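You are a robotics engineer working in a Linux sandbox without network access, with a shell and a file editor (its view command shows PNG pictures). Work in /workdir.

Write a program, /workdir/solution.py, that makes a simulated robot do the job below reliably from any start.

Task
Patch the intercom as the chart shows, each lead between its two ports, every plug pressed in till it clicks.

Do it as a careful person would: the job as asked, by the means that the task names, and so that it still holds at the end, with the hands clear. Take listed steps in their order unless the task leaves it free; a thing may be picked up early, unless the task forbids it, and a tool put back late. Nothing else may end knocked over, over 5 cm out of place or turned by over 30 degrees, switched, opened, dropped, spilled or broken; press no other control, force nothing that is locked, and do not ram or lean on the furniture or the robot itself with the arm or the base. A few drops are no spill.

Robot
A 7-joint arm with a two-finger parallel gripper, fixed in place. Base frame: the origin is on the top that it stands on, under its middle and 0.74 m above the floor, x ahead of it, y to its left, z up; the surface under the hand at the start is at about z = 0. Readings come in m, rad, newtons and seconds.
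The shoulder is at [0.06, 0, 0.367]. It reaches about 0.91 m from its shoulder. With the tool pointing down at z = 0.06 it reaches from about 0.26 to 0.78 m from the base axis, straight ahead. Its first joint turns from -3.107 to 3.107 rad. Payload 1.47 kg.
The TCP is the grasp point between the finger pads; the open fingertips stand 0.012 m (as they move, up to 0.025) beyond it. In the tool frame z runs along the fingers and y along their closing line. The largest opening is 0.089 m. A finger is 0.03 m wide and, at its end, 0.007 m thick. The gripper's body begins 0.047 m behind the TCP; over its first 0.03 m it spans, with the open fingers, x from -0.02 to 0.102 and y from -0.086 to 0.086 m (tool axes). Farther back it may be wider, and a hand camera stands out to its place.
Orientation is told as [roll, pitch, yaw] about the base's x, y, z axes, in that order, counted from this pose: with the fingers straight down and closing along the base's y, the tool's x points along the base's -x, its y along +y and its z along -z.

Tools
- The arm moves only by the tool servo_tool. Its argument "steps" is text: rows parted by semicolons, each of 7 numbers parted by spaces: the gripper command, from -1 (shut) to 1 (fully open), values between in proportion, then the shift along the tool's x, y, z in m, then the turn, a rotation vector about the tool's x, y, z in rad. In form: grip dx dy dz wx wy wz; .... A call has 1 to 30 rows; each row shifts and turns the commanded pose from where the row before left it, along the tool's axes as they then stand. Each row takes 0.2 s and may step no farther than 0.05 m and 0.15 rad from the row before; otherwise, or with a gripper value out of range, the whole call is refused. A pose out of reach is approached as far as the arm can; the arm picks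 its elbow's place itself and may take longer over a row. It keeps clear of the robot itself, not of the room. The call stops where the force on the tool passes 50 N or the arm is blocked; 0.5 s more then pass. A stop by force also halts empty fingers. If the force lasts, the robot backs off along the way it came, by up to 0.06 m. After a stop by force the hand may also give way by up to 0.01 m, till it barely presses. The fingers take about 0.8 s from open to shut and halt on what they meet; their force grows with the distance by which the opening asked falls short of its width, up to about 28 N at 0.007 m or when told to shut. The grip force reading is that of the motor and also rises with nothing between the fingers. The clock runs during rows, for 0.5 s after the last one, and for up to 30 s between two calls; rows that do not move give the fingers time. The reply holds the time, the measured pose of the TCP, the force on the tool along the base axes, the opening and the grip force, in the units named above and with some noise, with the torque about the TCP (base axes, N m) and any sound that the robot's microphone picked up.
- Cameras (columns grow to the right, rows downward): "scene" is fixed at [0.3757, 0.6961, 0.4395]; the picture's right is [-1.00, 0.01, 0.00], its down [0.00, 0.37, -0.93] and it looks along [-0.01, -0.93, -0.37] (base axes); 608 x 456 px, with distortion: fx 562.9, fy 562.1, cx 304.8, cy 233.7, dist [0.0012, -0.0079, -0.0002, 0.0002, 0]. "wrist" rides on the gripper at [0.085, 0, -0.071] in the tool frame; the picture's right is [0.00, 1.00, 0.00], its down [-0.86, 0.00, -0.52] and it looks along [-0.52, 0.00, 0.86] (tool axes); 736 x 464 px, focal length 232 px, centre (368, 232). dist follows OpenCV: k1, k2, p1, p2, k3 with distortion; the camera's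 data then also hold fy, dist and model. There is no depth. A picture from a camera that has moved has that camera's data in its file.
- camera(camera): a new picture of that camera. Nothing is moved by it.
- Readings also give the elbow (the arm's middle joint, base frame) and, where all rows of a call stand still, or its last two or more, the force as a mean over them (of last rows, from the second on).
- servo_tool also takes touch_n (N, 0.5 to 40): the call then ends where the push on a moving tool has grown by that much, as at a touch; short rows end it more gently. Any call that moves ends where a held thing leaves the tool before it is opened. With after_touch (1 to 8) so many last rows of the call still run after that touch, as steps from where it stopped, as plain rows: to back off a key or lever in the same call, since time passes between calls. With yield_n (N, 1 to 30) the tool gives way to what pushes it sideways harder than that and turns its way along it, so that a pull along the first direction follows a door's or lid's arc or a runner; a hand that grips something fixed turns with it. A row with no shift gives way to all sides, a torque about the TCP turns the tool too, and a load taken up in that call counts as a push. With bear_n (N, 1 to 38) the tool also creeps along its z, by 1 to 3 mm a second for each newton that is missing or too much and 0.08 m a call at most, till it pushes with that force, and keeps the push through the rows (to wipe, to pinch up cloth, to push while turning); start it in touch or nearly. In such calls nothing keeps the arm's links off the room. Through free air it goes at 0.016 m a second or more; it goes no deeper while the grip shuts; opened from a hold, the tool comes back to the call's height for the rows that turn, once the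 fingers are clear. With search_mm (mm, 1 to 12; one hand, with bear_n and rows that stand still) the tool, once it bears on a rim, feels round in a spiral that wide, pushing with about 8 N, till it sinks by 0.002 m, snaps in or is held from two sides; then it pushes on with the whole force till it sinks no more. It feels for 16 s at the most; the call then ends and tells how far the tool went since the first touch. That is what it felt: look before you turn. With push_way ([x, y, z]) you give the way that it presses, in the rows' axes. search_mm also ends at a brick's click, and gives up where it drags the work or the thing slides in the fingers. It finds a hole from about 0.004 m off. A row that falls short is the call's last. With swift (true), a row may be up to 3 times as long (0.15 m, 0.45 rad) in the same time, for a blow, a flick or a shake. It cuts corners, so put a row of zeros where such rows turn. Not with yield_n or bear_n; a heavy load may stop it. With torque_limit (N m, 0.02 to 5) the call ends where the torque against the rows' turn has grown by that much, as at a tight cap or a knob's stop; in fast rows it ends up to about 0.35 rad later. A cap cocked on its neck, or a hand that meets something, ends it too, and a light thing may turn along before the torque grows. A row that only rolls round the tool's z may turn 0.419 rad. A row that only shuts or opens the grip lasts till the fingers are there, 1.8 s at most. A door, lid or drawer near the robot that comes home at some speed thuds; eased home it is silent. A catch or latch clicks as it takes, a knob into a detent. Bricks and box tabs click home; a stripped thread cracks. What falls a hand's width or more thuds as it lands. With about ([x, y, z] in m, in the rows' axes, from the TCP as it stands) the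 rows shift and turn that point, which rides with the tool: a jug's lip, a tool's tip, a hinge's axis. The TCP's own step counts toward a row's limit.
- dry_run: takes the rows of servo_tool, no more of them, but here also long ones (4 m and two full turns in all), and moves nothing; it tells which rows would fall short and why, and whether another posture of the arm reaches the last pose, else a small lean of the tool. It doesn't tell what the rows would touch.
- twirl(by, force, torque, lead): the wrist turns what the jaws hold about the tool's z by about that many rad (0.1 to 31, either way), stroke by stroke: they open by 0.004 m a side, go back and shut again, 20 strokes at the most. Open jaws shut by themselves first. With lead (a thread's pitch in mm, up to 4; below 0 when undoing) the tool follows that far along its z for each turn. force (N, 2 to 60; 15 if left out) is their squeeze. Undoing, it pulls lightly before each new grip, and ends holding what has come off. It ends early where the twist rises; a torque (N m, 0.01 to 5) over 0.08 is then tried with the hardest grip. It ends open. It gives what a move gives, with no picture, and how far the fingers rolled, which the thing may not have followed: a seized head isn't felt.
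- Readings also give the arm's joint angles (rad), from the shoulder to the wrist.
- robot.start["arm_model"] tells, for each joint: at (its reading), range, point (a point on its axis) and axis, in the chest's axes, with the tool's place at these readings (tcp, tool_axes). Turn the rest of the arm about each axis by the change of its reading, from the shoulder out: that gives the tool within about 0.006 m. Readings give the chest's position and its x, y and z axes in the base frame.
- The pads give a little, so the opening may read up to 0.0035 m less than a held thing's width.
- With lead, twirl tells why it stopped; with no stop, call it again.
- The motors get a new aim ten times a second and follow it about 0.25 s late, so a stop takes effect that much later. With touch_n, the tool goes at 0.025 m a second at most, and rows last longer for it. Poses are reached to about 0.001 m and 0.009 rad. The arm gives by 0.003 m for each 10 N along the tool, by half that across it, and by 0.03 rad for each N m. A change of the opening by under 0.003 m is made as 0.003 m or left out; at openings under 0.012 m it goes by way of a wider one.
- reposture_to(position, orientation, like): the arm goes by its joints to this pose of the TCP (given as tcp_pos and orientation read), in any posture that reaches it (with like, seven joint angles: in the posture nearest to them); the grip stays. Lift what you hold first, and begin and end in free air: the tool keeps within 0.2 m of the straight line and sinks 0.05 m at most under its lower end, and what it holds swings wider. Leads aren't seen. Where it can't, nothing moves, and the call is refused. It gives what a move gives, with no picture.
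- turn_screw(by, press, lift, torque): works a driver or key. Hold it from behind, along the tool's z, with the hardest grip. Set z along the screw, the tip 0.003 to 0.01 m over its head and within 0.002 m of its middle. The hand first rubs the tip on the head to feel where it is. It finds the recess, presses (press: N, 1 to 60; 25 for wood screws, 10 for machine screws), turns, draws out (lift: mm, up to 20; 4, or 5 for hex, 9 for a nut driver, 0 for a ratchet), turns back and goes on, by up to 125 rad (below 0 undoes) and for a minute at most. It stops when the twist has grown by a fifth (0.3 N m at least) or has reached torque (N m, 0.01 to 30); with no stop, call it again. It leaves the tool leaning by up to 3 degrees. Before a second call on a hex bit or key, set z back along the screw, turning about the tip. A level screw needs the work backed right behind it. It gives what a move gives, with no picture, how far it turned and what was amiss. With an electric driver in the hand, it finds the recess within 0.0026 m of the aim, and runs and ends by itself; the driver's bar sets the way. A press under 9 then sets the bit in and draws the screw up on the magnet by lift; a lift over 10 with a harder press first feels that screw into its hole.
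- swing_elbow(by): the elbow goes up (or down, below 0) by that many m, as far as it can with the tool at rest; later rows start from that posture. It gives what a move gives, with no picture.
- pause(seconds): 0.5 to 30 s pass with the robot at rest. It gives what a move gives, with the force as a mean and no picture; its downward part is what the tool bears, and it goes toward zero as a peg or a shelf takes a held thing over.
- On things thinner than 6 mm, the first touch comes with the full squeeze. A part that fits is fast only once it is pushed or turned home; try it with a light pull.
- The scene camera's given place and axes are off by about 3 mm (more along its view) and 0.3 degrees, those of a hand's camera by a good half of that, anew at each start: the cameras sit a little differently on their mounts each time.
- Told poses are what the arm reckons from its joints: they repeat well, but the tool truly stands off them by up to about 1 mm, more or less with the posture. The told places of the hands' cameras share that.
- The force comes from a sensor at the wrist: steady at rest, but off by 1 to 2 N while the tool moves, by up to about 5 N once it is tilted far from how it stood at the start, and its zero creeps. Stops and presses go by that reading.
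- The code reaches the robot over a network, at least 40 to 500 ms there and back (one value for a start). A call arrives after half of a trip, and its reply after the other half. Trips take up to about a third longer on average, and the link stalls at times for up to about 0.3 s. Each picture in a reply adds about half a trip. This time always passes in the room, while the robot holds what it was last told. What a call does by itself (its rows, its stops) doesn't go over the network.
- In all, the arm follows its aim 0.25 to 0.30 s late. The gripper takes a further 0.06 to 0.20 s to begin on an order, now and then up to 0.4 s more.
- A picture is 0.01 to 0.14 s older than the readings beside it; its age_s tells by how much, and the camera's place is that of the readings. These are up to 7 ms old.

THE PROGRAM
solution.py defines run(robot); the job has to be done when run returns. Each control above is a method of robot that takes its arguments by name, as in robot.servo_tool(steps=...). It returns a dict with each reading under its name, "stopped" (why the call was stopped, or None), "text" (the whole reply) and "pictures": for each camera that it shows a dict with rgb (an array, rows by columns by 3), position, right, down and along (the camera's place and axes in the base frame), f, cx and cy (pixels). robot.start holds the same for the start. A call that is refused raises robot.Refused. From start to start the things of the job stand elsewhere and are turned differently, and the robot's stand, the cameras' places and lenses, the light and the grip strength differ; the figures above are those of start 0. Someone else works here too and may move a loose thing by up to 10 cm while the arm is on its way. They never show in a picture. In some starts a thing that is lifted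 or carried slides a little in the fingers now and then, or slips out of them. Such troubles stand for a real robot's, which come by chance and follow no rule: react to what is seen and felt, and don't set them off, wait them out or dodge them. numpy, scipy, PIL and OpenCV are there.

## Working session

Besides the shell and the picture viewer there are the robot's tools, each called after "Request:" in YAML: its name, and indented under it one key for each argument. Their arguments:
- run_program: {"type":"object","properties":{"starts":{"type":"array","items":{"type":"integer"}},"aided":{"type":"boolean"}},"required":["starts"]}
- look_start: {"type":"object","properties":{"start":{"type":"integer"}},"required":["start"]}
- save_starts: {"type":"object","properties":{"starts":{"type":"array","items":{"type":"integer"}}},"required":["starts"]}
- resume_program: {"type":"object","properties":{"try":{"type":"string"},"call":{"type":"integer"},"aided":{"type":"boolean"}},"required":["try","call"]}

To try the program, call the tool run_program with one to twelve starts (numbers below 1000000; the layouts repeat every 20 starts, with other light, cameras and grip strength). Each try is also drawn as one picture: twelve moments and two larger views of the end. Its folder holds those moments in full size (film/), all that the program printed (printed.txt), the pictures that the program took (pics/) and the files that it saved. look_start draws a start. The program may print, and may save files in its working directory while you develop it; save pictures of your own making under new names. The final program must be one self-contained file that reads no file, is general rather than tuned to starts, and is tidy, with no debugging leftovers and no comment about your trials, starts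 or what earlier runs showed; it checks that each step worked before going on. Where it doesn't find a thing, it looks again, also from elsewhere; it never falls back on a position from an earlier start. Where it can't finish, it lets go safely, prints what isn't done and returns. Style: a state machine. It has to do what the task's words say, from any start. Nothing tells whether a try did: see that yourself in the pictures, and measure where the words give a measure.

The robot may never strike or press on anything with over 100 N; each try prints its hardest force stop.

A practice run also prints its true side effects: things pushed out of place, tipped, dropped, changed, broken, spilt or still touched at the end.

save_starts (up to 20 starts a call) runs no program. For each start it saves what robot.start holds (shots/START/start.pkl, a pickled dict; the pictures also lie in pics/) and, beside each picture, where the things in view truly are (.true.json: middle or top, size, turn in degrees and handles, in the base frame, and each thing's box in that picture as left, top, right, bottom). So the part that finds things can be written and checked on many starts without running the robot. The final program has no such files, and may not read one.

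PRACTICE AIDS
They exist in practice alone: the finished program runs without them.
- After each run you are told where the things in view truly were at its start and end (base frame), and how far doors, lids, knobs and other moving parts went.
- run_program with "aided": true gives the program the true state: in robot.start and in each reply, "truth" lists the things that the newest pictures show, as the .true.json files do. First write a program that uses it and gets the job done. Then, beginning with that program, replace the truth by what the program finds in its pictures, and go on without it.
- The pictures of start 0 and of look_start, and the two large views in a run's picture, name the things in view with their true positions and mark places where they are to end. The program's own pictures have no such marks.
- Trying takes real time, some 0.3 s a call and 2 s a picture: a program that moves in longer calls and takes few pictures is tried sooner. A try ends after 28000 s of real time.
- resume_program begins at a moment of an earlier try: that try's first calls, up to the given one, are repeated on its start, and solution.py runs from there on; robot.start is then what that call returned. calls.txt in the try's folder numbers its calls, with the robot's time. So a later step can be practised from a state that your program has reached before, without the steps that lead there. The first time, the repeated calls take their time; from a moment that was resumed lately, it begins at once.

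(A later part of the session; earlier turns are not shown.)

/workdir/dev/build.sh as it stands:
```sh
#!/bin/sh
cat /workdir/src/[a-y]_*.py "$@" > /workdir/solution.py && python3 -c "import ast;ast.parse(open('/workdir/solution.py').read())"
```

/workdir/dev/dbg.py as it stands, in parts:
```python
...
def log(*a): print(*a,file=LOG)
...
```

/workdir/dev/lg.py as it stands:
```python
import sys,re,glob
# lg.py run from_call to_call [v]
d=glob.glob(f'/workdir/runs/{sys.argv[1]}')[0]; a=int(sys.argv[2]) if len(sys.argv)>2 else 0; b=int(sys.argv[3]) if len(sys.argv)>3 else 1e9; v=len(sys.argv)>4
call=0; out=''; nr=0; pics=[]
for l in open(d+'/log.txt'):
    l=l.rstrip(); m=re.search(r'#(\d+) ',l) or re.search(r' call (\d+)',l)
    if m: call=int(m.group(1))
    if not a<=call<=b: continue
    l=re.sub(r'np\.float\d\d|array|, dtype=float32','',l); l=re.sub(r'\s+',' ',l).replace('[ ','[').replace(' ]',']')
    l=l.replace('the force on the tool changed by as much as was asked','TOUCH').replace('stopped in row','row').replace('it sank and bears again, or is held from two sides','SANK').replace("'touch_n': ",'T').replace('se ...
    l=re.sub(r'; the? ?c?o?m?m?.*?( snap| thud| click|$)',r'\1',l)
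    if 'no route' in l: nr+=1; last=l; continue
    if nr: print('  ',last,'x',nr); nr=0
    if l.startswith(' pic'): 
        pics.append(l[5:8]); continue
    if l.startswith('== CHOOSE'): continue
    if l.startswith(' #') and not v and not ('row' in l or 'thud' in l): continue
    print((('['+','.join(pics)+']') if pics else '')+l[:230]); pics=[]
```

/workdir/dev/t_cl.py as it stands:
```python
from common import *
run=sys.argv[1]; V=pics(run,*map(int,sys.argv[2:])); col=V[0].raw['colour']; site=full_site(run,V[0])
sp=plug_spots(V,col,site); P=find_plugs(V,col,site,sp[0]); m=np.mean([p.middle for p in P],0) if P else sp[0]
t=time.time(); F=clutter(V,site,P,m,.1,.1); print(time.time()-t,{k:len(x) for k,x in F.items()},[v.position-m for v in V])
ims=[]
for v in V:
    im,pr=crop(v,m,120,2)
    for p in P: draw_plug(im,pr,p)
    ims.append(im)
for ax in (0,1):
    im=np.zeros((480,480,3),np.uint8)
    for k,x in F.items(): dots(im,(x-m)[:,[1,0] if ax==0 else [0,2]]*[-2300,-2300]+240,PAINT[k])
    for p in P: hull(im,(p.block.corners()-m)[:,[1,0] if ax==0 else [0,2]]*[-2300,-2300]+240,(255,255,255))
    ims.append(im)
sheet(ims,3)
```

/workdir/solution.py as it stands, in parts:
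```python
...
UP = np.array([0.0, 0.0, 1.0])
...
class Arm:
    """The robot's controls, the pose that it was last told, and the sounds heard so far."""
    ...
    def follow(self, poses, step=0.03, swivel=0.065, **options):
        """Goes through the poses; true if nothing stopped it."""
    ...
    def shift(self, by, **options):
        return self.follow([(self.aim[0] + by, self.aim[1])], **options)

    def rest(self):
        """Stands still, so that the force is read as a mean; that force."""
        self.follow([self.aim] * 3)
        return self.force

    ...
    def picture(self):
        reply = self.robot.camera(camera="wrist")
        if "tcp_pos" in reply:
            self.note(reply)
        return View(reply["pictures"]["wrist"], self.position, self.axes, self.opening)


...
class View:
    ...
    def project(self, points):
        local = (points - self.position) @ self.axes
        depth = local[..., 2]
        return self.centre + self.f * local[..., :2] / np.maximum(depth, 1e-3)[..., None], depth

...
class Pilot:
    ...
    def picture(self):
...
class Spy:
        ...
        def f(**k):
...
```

View /workdir/dev/v.png

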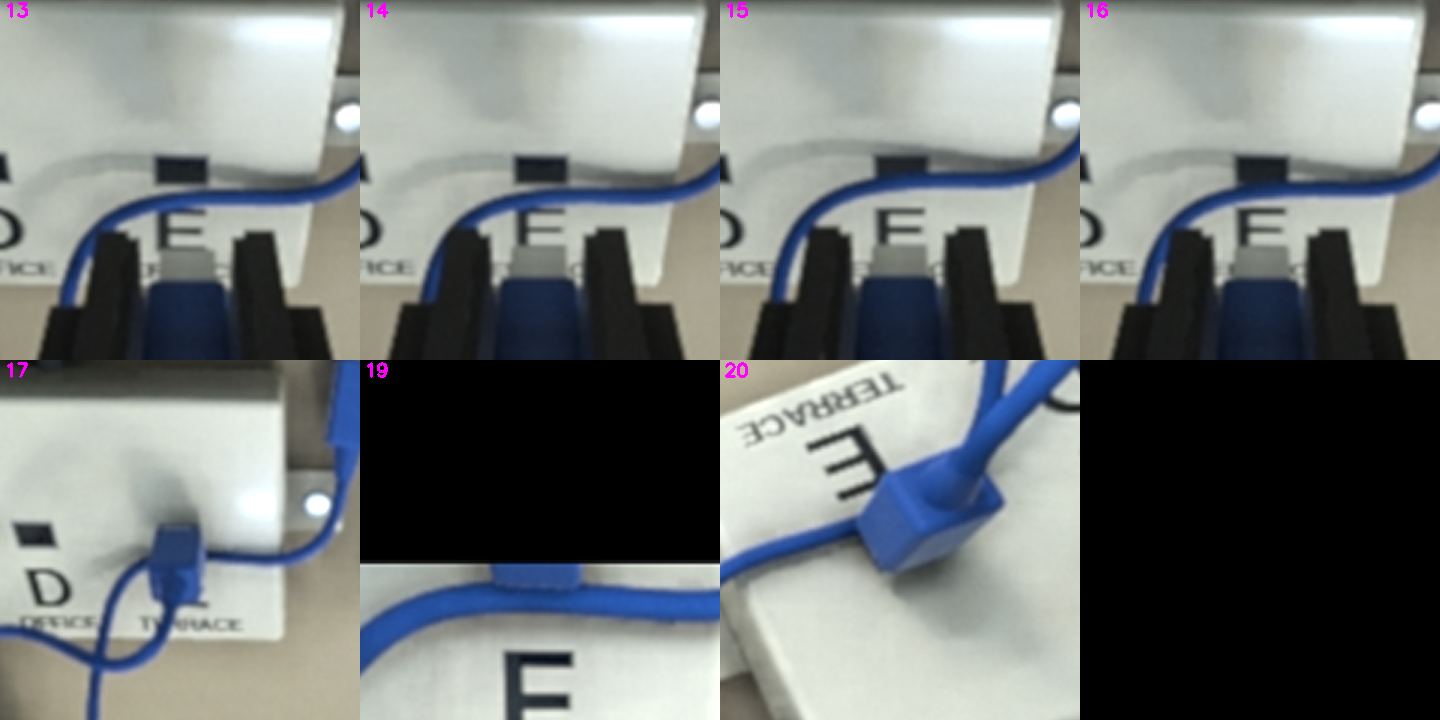

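```bash
cd /workdir; cp solution.py dev/solution_dbg_018.py; cat > dev/exp12.py <<'E'

def run(robot):
    arm=Arm(robot); arm.grip=-1.0; ims=[]
    np.set_printoptions(precision=4,suppress=True)
    def shot():
        v=arm.picture(); c=v.project(np.array([.2,-.2,.035]))[0].astype(int); ims.append(cv2.resize(v.rgb[c[1]-60:c[1]+60,c[0]-60:c[0]+60],None,fx=3,fy=3,interpolation=cv2.INTER_CUBIC))
    print(arm.position)
    for i in range(12):
        arm.shift(np.array([-.003,0,0])); f=arm.rest(); print(i,arm.position,f.round(1),arm.reply['stopped'])
        if i in(2,4,5,6,8,11): shot()
        if np.linalg.norm(f)>20: break
    arm.shift(.03*UP); shot(); arm.follow([(np.array([.217,-.201,.108]),arm.aim[1])]); shot()
    while len(ims)%4: ims.append(ims[0]*0)
    cv2.imwrite('exp.png',np.vstack([np.hstack(ims[i:i+4]) for i in range(0,len(ims),4)])[...,::-1]*1.3)
E
sh dev/build.sh dev/exp12.py
```

```text
(no output)
```

Request:
resume_program:
  try: "018_start9"
  call: 71
  aided: true

```text
start 9: the program ran to its end; ended at 149 s after 34 calls; force stops 0; side effects: ic blue lead b is still touched; ic blue lead is still touched; picture: runs/019_start9/film.png
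truly, at the start (base frame, m): red patch lead middle [0.366, 0.204, 0.005]; red plug middle [0.248, 0.232, 0.007], turned -95.0 degrees; red plug middle [0.253, 0.18, 0.007], turned -90.0 degrees; blue patch lead middle [0.384, -0.334, 0.003]; blue plug middle [0.284, -0.287, 0.007], turned -78.0 degrees; blue plug middle [0.293, -0.329, 0.007], turned -78.0 degrees; yellow patch lead middle [0.366, 0.169, 0.005]; yellow plug middle [0.267, 0.103, 0.007], turned -48.0 degrees; yellow plug middle [0.3, 0.076, 0.007], turned -48.0 degrees; green patch lead middle [0.274, -0.362, 0.003]; green plug middle [0.182, -0.287, 0.007], turned -109.0 degrees; green plug middle [0.168, -0.327, 0.007], turned -109.0 degrees; orange patch lead middle [0.357, 0.279, 0.003]; orange plug middle [0.252, 0.331, 0.007], turned -106.0 degrees; orange plug middle [0.241, 0.291, 0.007], turned -106.0 degrees; patch chart middle [0.521, -0.177, 0.133], turned -80.0 degrees
truly, at the end (base frame, m): red patch lead middle [0.366, 0.204, 0.005]; blue patch lead middle [0.176, -0.176, 0.075]; blue plug middle [0.239, -0.258, 0.012], turned 76.0 degrees; blue plug middle [0.2, -0.201, 0.084], turned 91.0 degrees; yellow patch lead middle [0.366, 0.169, 0.005]; yellow plug middle [0.267, 0.103, 0.007], turned -48.0 degrees; green patch lead middle [0.274, -0.362, 0.003]; green plug middle [0.182, -0.287, 0.007], turned -109.0 degrees; green plug middle [0.168, -0.327, 0.007], turned -109.0 degrees; orange patch lead middle [0.357, 0.279, 0.003]; orange plug middle [0.252, 0.331, 0.007], turned -106.0 degrees; orange plug middle [0.241, 0.291, 0.007], turned -106.0 degrees; patch chart middle [0.521, -0.177, 0.133], turned -80.0 degrees
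[ 0.2339 -0.2009  0.0793]
0 [ 0.2304 -0.2009  0.0795] [ 0.1 -0.6 -0.6] None
1 [ 0.2271 -0.2     0.0795] [ 0.3 -0.3 -0.4] None
2 [ 0.225  -0.2005  0.0792] [ 0.1 -0.3 -0.4] None
3 [ 0.222  -0.2006  0.0793] [-0.1  0.  -0.3] None
4 [ 0.2188 -0.2007  0.0796] [ 1.1 -0.5  1. ] None
5 [ 0.217  -0.2022  0.081 ] [ 2.  -0.8  3.3] None
6 [ 0.2138 -0.2028  0.0822] [ 0.9 -1.5  5.6] None
7 [ 0.2095 -0.2011  0.0803] [-0.7  0.   3.9] None
8 [ 0.2062 -0.2012  0.0793] [ 0.  -0.2 -0.5] None
9 [ 0.2036 -0.2004  0.0792] [ 0.4 -0.3 -0.6] None
10 [ 0.2002 -0.2008  0.079 ] [ 0.1 -0.2 -0.2] None
11 [ 0.1971 -0.2009  0.0793] [ 0.1 -0.4 -0.6] None
[ WARN:0@210.008] global loadsave.cpp:1063 imwrite_ Unsupported depth image for selected encoder is fallbacked to CV_8U.
```

View /workdir/runs/019_start9/exp.png

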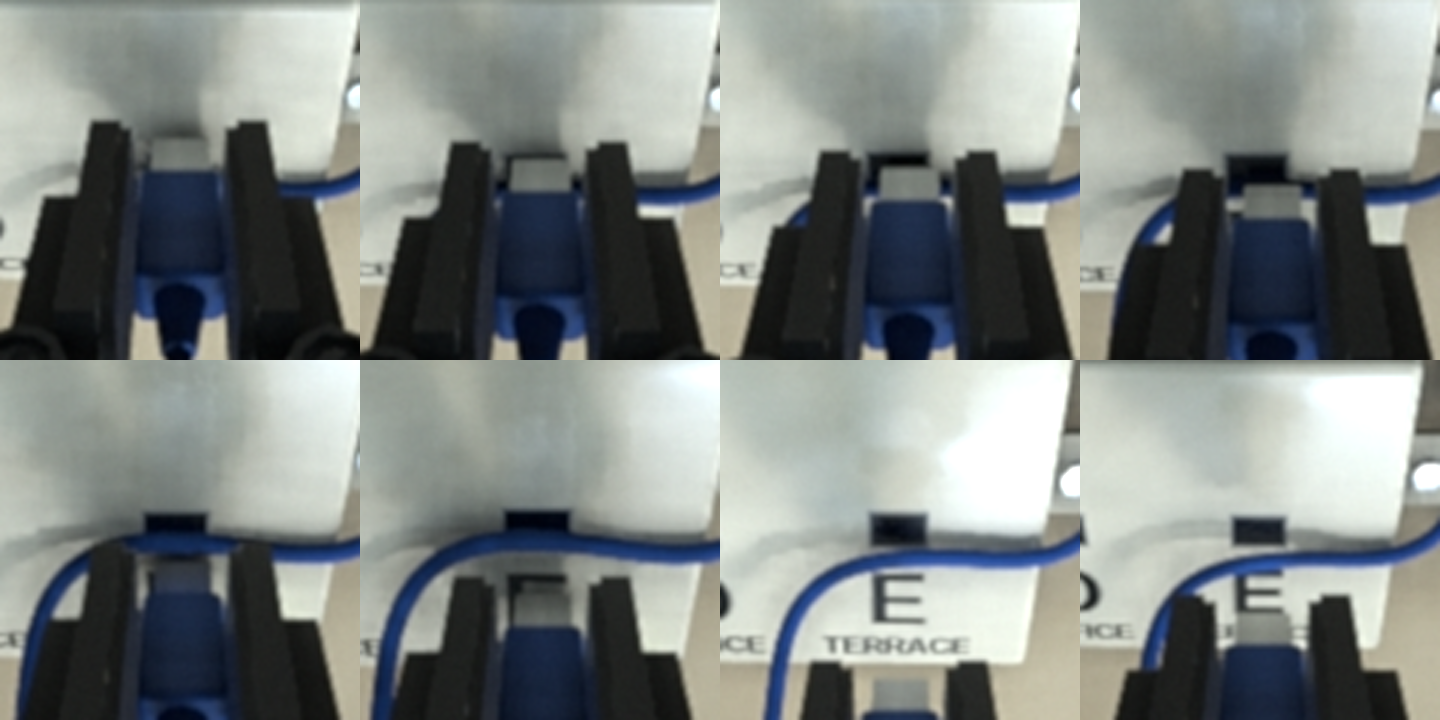

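```bash
cd /workdir; python3 - <<'E'
s=open('dev/exp12.py').read()
s=s.replace("    print(arm.position)\n","    arm.shift(-.0014*UP); print(arm.position,arm.rest())\n").replace("range(12)","range(11)").replace("[-.003,0,0]","[-.004,0,0]").replace("(2,4,5,6,8,11)","(3,4,5,6,8,10)")
open('dev/exp12.py','w').write(s)
E
sh dev/build.sh dev/exp12.py
```

```text
(no output)
```

Request:
resume_program:
  try: "018_start9"
  call: 71

```text
start 9: the program ran to its end; ended at 149 s after 34 calls; force stops 0; side effects: ic blue lead b is still touched; ic blue lead is still touched; picture: runs/020_start9/film.png
truly, at the start (base frame, m): red patch lead middle [0.366, 0.204, 0.005]; red plug middle [0.248, 0.232, 0.007], turned -95.0 degrees; red plug middle [0.253, 0.18, 0.007], turned -90.0 degrees; blue patch lead middle [0.384, -0.334, 0.003]; blue plug middle [0.284, -0.287, 0.007], turned -78.0 degrees; blue plug middle [0.293, -0.329, 0.007], turned -78.0 degrees; yellow patch lead middle [0.366, 0.169, 0.005]; yellow plug middle [0.267, 0.103, 0.007], turned -48.0 degrees; yellow plug middle [0.3, 0.076, 0.007], turned -48.0 degrees; green patch lead middle [0.274, -0.362, 0.003]; green plug middle [0.182, -0.287, 0.007], turned -109.0 degrees; green plug middle [0.168, -0.327, 0.007], turned -109.0 degrees; orange patch lead middle [0.357, 0.279, 0.003]; orange plug middle [0.252, 0.331, 0.007], turned -106.0 degrees; orange plug middle [0.241, 0.291, 0.007], turned -106.0 degrees; patch chart middle [0.521, -0.177, 0.133], turned -80.0 degrees
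truly, at the end (base frame, m): red patch lead middle [0.366, 0.204, 0.005]; blue patch lead middle [0.172, -0.178, 0.076]; blue plug middle [0.225, -0.263, 0.013], turned 76.0 degrees; blue plug middle [0.201, -0.201, 0.085], turned 91.0 degrees; yellow patch lead middle [0.366, 0.169, 0.005]; yellow plug middle [0.267, 0.103, 0.007], turned -48.0 degrees; green patch lead middle [0.274, -0.362, 0.003]; green plug middle [0.182, -0.287, 0.007], turned -109.0 degrees; green plug middle [0.168, -0.327, 0.007], turned -109.0 degrees; orange patch lead middle [0.357, 0.279, 0.003]; orange plug middle [0.252, 0.331, 0.007], turned -106.0 degrees; orange plug middle [0.241, 0.291, 0.007], turned -106.0 degrees; patch chart middle [0.521, -0.177, 0.133], turned -80.0 degrees
[ 0.2339 -0.2009  0.0784] [ 0.4 -0.7  0.1]
0 [ 0.2294 -0.2007  0.0785] [ 0.1 -0.2 -0.2] None
1 [ 0.2254 -0.2005  0.0783] [ 0.  -0.3 -0.1] None
2 [ 0.2216 -0.2003  0.0783] [ 0.  -0.3 -0.4] None
3 [ 0.2173 -0.2005  0.0783] [ 0.3 -0.2 -0.2] None
4 [ 0.2138 -0.2007  0.0785] [ 0.2 -0.1 -0.4] None
5 [ 0.2095 -0.2009  0.0784] [-0.2 -0.4  0.2] None
6 [ 0.2054 -0.2007  0.0782] [ 0.3 -0.1 -0.1] None
7 [ 0.2014 -0.2006  0.0785] [ 0.1 -0.5  0. ] None
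8 [ 0.1971 -0.2011  0.0785] [ 0.2 -0.3  0. ] None
9 [ 0.1939 -0.2012  0.0786] [ 0.3 -0.1  0. ] None
10 [ 0.1896 -0.2011  0.0784] [ 0.2 -0.5 -0.2] None
[ WARN:0@75.284] global loadsave.cpp:1063 imwrite_ Unsupported depth image for selected encoder is fallbacked to CV_8U.
```

View /workdir/runs/020_start9/exp.png

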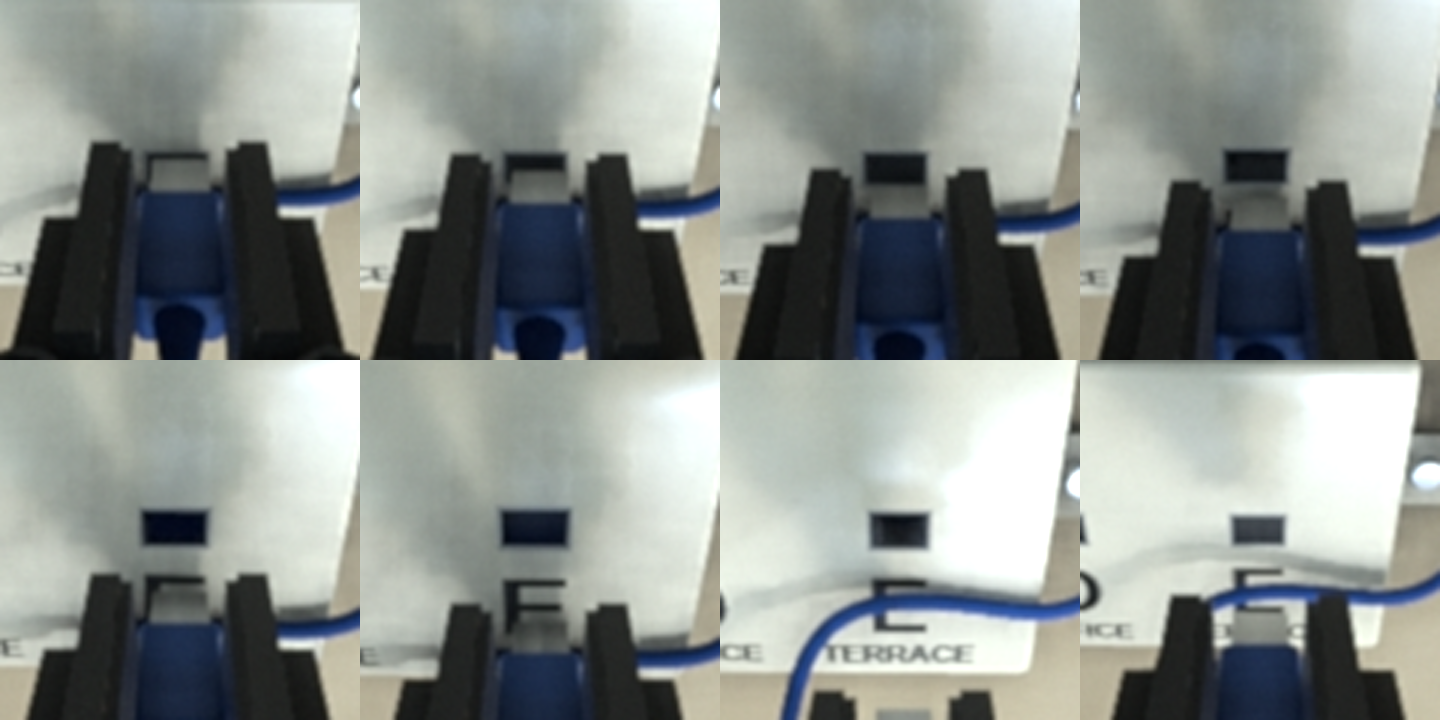

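```bash
cd /workdir; cat > dev/seg.py <<'E'
import sys,re
# seg.py RUN : attempts with call ranges and pics
import glob
d=glob.glob(f'/workdir/runs/{sys.argv[1]}')[0]; out=[]
S=dict(FIND_PLUG='f',GRASP='g',MOVE_LEAD='m',STAND_UP='s',BRING='b',PRESS='p',SWEEP='w',SHOVE='V',RELEASE='R',PUT_DOWN='d',INSPECT='I')
for l in open(d+'/log.txt'):
    m=re.match(r'== (\w+) (\w+) \((\d), (\d)\) call (\d+)',l)
    if m:
        if m[1]=='FIND_PLUG': out.append([m[2][0].upper()+m[3],int(m[5]),'',None])
        if out: out[-1][2]+=S.get(m[1],'' if m[1]=='CHOOSE' else '?')
    m=re.match(r'\s+pic (\d+)',l)
    if m and out and out[-1][3] is None: out[-1][3]=int(m[1])
print(' '.join(f'{a}@{b}/p{d}:{c}' for a,b,c,d in out if len(sys.argv)>2 or c!='fgssbwpR'))
E
for s in 4 7 1 9; do python3 dev/seg.py 018_start$s; done; cd dev; python3 t_cl.py 018_start9 44 45 46
```

```text
Y1@78/p17:f Y1@87/p20:fgm Y1@108/p23:fgd B0@189/p33:fgssbwpRI B1@309/p49:fgm B1@329/p53:fgm B1@348/p57:fgm B1@368/p61:fgm B1@390/p65:fgm B1@409/p69:fgm G1@594/p91:fgsd G1@615/p95:fgm G1@632/p98:fgss
Y1@75/p17:fgm B1@206/p32:fgm B1@226/p36:fgssbwwwpR G0@290/p44:fgssbwwpR O1@573/p78:fgm O1@593/p82:fgss
B0@19/p8:fgm B0@40/p12:fgm R0@228/p34:f R0@263/p49:fgsssssd R0@337/p57:fgm G1@412/p67:fgssbwwwsbwsbwpR G0@489/p77:fg G0@502/p80:fgm G0@519/p83:fgm G0@536/p86:f G0@543/p89:f O1@604/p98:fgm O1@625/pNone:f
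B0@21/p8:fgssbwwwwpV G0@111/p17:fgm G1@183/p27:fgm R0@263/p37:fgsssbwpR Y1@332/p44:f B0@395/p53:fgssbwwwwpV Y1@482/p62:f B0@488/p65:fgd Y1@507/p69:f B0@515/p72:fgm B0@535/p76:fgssbd
0.3715026378631592 {'red': 338, 'orange': 16, 'yellow': 209, 'green': 46, 'blue': 0} [array([ 0.161, -0.027,  0.241]), array([0.068, 0.112, 0.169]), array([-0.04 ,  0.078,  0.192])]
```

View /workdir/dev/v.png

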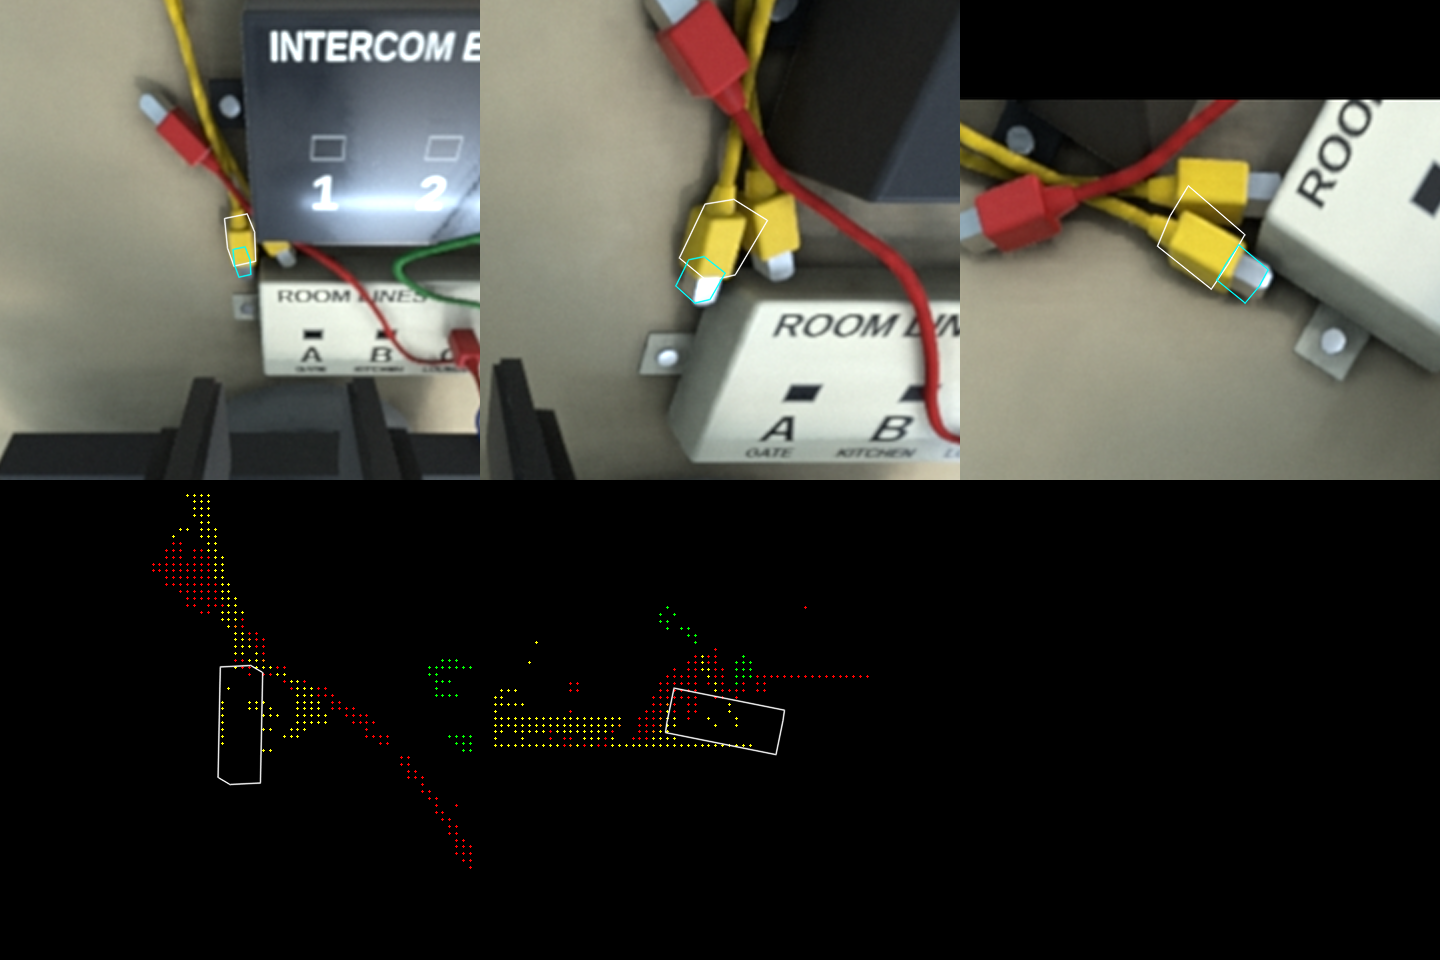

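```bash
cd /workdir/dev; python3 lg.py 018_start4 309 350 v | grep -v repost | cut -c1-175; python3 t_cl.py 018_start4 49 50 51
```

```text
 #309 t653 n1 [0.373 -0.199 0.153] F [0. -0.7 0.8] w 0.03 J -0.2 0.1 2.5
== FIND_PLUG blue (1, 1) call 309 t 653 real 1027
[052] plug [0.215 -0.357 0.01] nose [0.78 -0.59 -0.22] x.up 0.06 err [0.7 1.3 0.5] 1deg [2.8 5.5 4.8] [2.5 4.9 4.]
 grasps 0 []
 shifting 1 [(1.1, False)]
== GRASP blue (1, 1) call 317 t 663 real 1040
 #319 t670 n4 [0.178 -0.317 0.09] F [0.1 -0.9 0.9] w 0.03 J 0.5 -0.3 0.2
 #320 t674 n17 {T5} [0.177 -0.318 0.025] F [-0.6 -0.4 2.7] w 0.0181 J 0.1 -0.7 0.5
 #321 t675 n1 [0.177 -0.318 0.025] F [-0.3 -0.8 0.8] w 0.0033 J 0.1 -0.7 0.5
== MOVE_LEAD blue (1, 1) call 321 t 675 real 1053
 #322 t681 n5 {T5} [0.177 -0.318 0.151] F [0. -0.6 0.7] w 0.0033 J 0.6 0.1 -0.1
 #324 t698 n14 {T5} [0.341 -0.544 0.076] F [-0.4 -0.4 0.7] w 0.0033 J -0.0 0.0 0.1
 #325 t700 n2 {T5} [0.34 -0.544 0.036] F [-0.2 -0.5 0.6] w 0.0033 J -0.0 0.0 0.1
 #326 t702 n3 {T3} [0.341 -0.544 0.024] F [0. -1. 1.1] w 0.0033 J -0.0 0.0 0.1 row 3: TOUCH
 #327 t705 n1 [0.341 -0.544 0.025] F [-0.1 -2.1 2.8] w 0.0241 J -0.0 0.0 0.1
 #328 t708 n2 {T5} [0.341 -0.543 0.084] F [-0.1 -0.7 0.7] w 0.0241 J -0.0 0.0 0.1
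 #329 t709 n1 [0.341 -0.543 0.084] F [-0.5 -0.7 1.] w 0.03 J -0.0 0.0 0.1
== FIND_PLUG blue (1, 1) call 329 t 709 real 1125
[055] plug [0.286 -0.435 0.01] nose [0.99 -0.14 0.01] x.up 0.54 err [-0.1 1. -0.2] 0deg [4. 5.2 5.5] [2.3 4.4 4.8]
 grasps 0 []
 shifting 149 [(0.05, True), (0.09, True)]
== GRASP blue (1, 1) call 335 t 718 real 1136
 #337 t725 n2 [0.285 -0.435 0.094] F [-0.3 -1.1 1.] w 0.03 J -0.0 0.0 -1.0
[056] shift [0.1 0.2]
 #339 t730 n17 {T5} [0.285 -0.435 0.029] F [-0.3 -1. 1.2] w 0.03 J -0.0 0.0 -1.0
 #340 t732 n1 [0.285 -0.435 0.029] F [-0.2 -0.9 1.3] w 0.0207 J -0.0 0.0 -1.0
== MOVE_LEAD blue (1, 1) call 340 t 732 real 1147
 #341 t734 n2 {T5} [0.286 -0.435 0.074] F [-0.4 -0.8 0.7] w 0.0207 J -0.0 0.0 -1.0
 #343 t745 n14 {T5} [0.442 -0.462 0.07] F [-0.6 -1. 0.7] w 0.0207 J -0.1 0.1 -0.3
 #344 t747 n1 {T5} [0.442 -0.462 0.039] F [-0.4 -0.8 0.7] w 0.0207 J -0.1 0.1 -0.3
 #345 t749 n3 {T3} [0.442 -0.462 0.028] F [-0.4 -1.4 1.6] w 0.0207 J -0.1 0.1 -0.3 row 3: TOUCH
 #346 t750 n1 [0.442 -0.462 0.028] F [-0.5 -1.1 1.1] w 0.0204 J -0.1 0.1 -0.3
 #347 t754 n2 {T5} [0.442 -0.462 0.089] F [-0.3 -1. 1.2] w 0.0204 J -0.1 0.1 -0.3
 #348 t755 n1 [0.442 -0.462 0.088] F [-0.4 -1.2 1.3] w 0.03 J -0.1 0.1 -0.3
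== FIND_PLUG blue (1, 1) call 348 t 755 real 1191
0.6211073398590088 {'red': 0, 'orange': 0, 'yellow': 0, 'green': 0, 'blue': 108} [array([0.107, 0.13 , 0.231]), array([0.105, 0.166, 0.256]), array([ 0.012, -0.11 ,  0.204])]
```

View /workdir/dev/v.png

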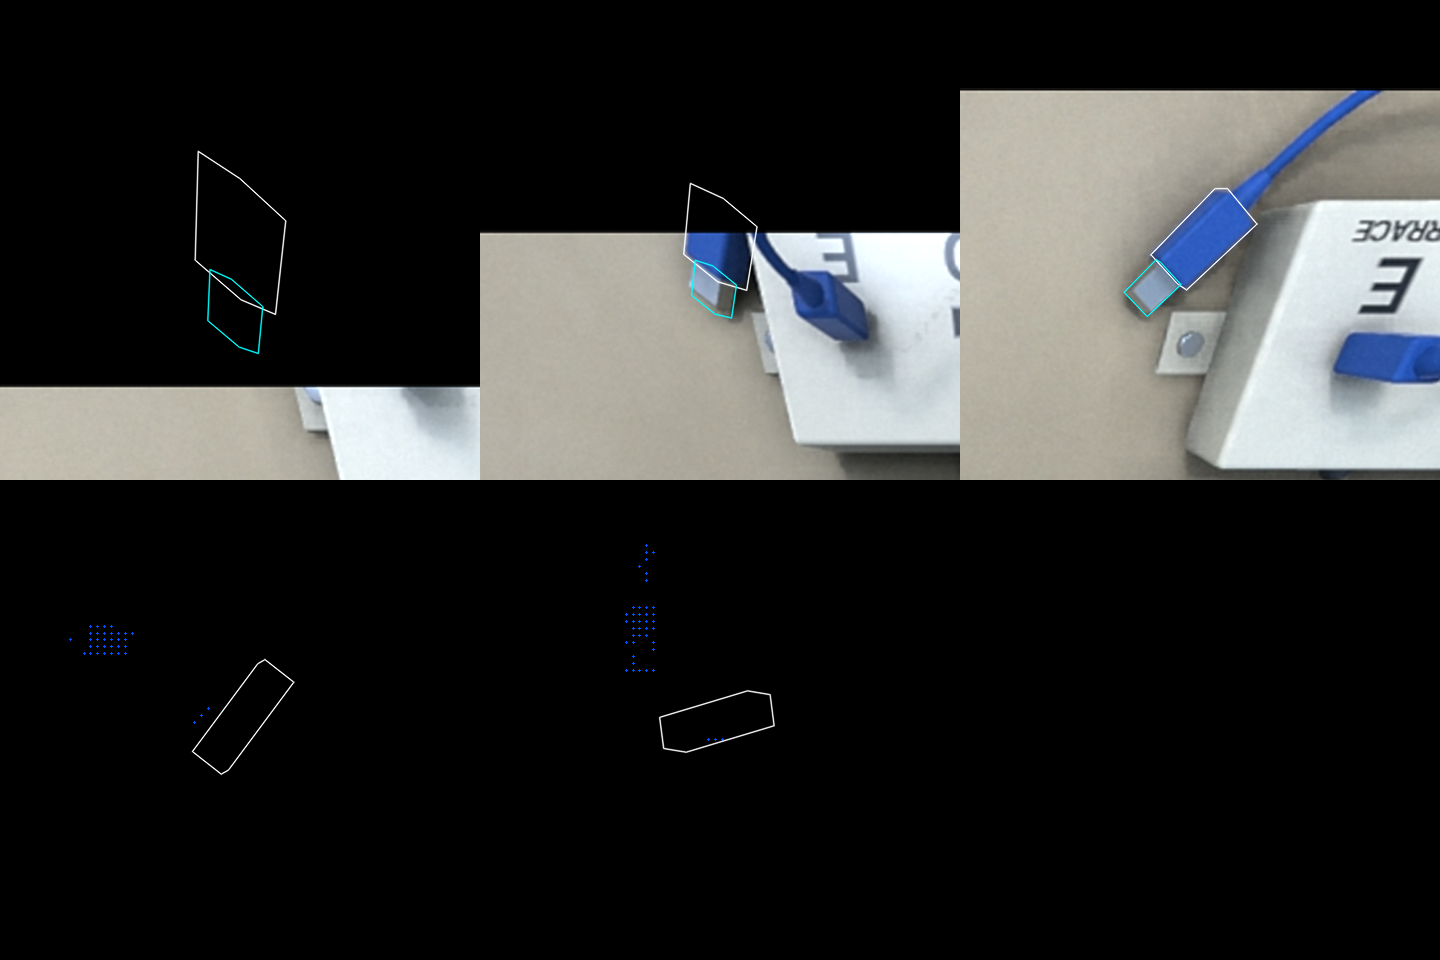

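```bash
cd /workdir; ls; ls dev runs; wc -l src/*.py; nproc
```

```text
dev
pics
runs
shots
solution.py
src
src_v1
start0
dev:
boxes.pkl
build.sh
cfg.py
col.py
common.py
dbg.py
ed.py
exp10.py
exp11.py
exp12.py
exp3.py
exp4.py
exp5.py
exp6.py
exp7.py
exp8.py
exp9.py
geo.py
handov.py
kin0.py
lg.py
lib0.py
m1.py
m2.py
m3.py
mk.sh
mont.py
mosaic.py
scene_0.png
scene_12.png
scene_18.png
scene_6.png
seg.py
sheet.py
sites.pkl
solution_dbg_018.py
t_box.py
t_box2.py
t_c.py
t_cal.py
t_ch2.py
t_chart.py
t_chart0.py
t_cl.py
t_col.py
t_fit.py
t_fm.py
t_fm2.py
t_held.py
t_ih.py
t_ih2.py
t_ik.py
t_look.py
t_map.py
t_ov.py
t_pl.py
t_plan.py
t_plate.py
t_pm.py
t_route.py
t_rt.py
t_se.py
t_se2.py
t_st.py
t_st2.py
t_sw.py
t_v.py
tr.py
v.png
v2.png
wrist_0.png
wrist_12.png
wrist_18.png
wrist_6.png

runs:
002_start4
003_start4
004_start4
005_start4
006_start4
007_start4
008_start4
009_start4
010_start4
011_start0
011_start1
011_start10
011_start13
011_start17
011_start19
011_start2
011_start3
011_start4
011_start5
011_start8
011_start9
012_start4
013_start11
013_start12
013_start14
013_start15
013_start16
013_start18
013_start6
013_start7
014_start12
015_start1
015_start4
015_start7
015_start9
016_start9
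017_start1
017_start4
017_start7
017_start9
018_start1
018_start4
018_start7
018_start9
019_start9
020_start9
  122 src/a_geometry.py
  203 src/b_hand.py
   75 src/c_view.py
  218 src/d_site.py
  196 src/e_room.py
  279 src/f_plugs.py
  218 src/g_plans.py
   99 src/h_moves.py
  458 src/i_job.py
 1868 total
2
```

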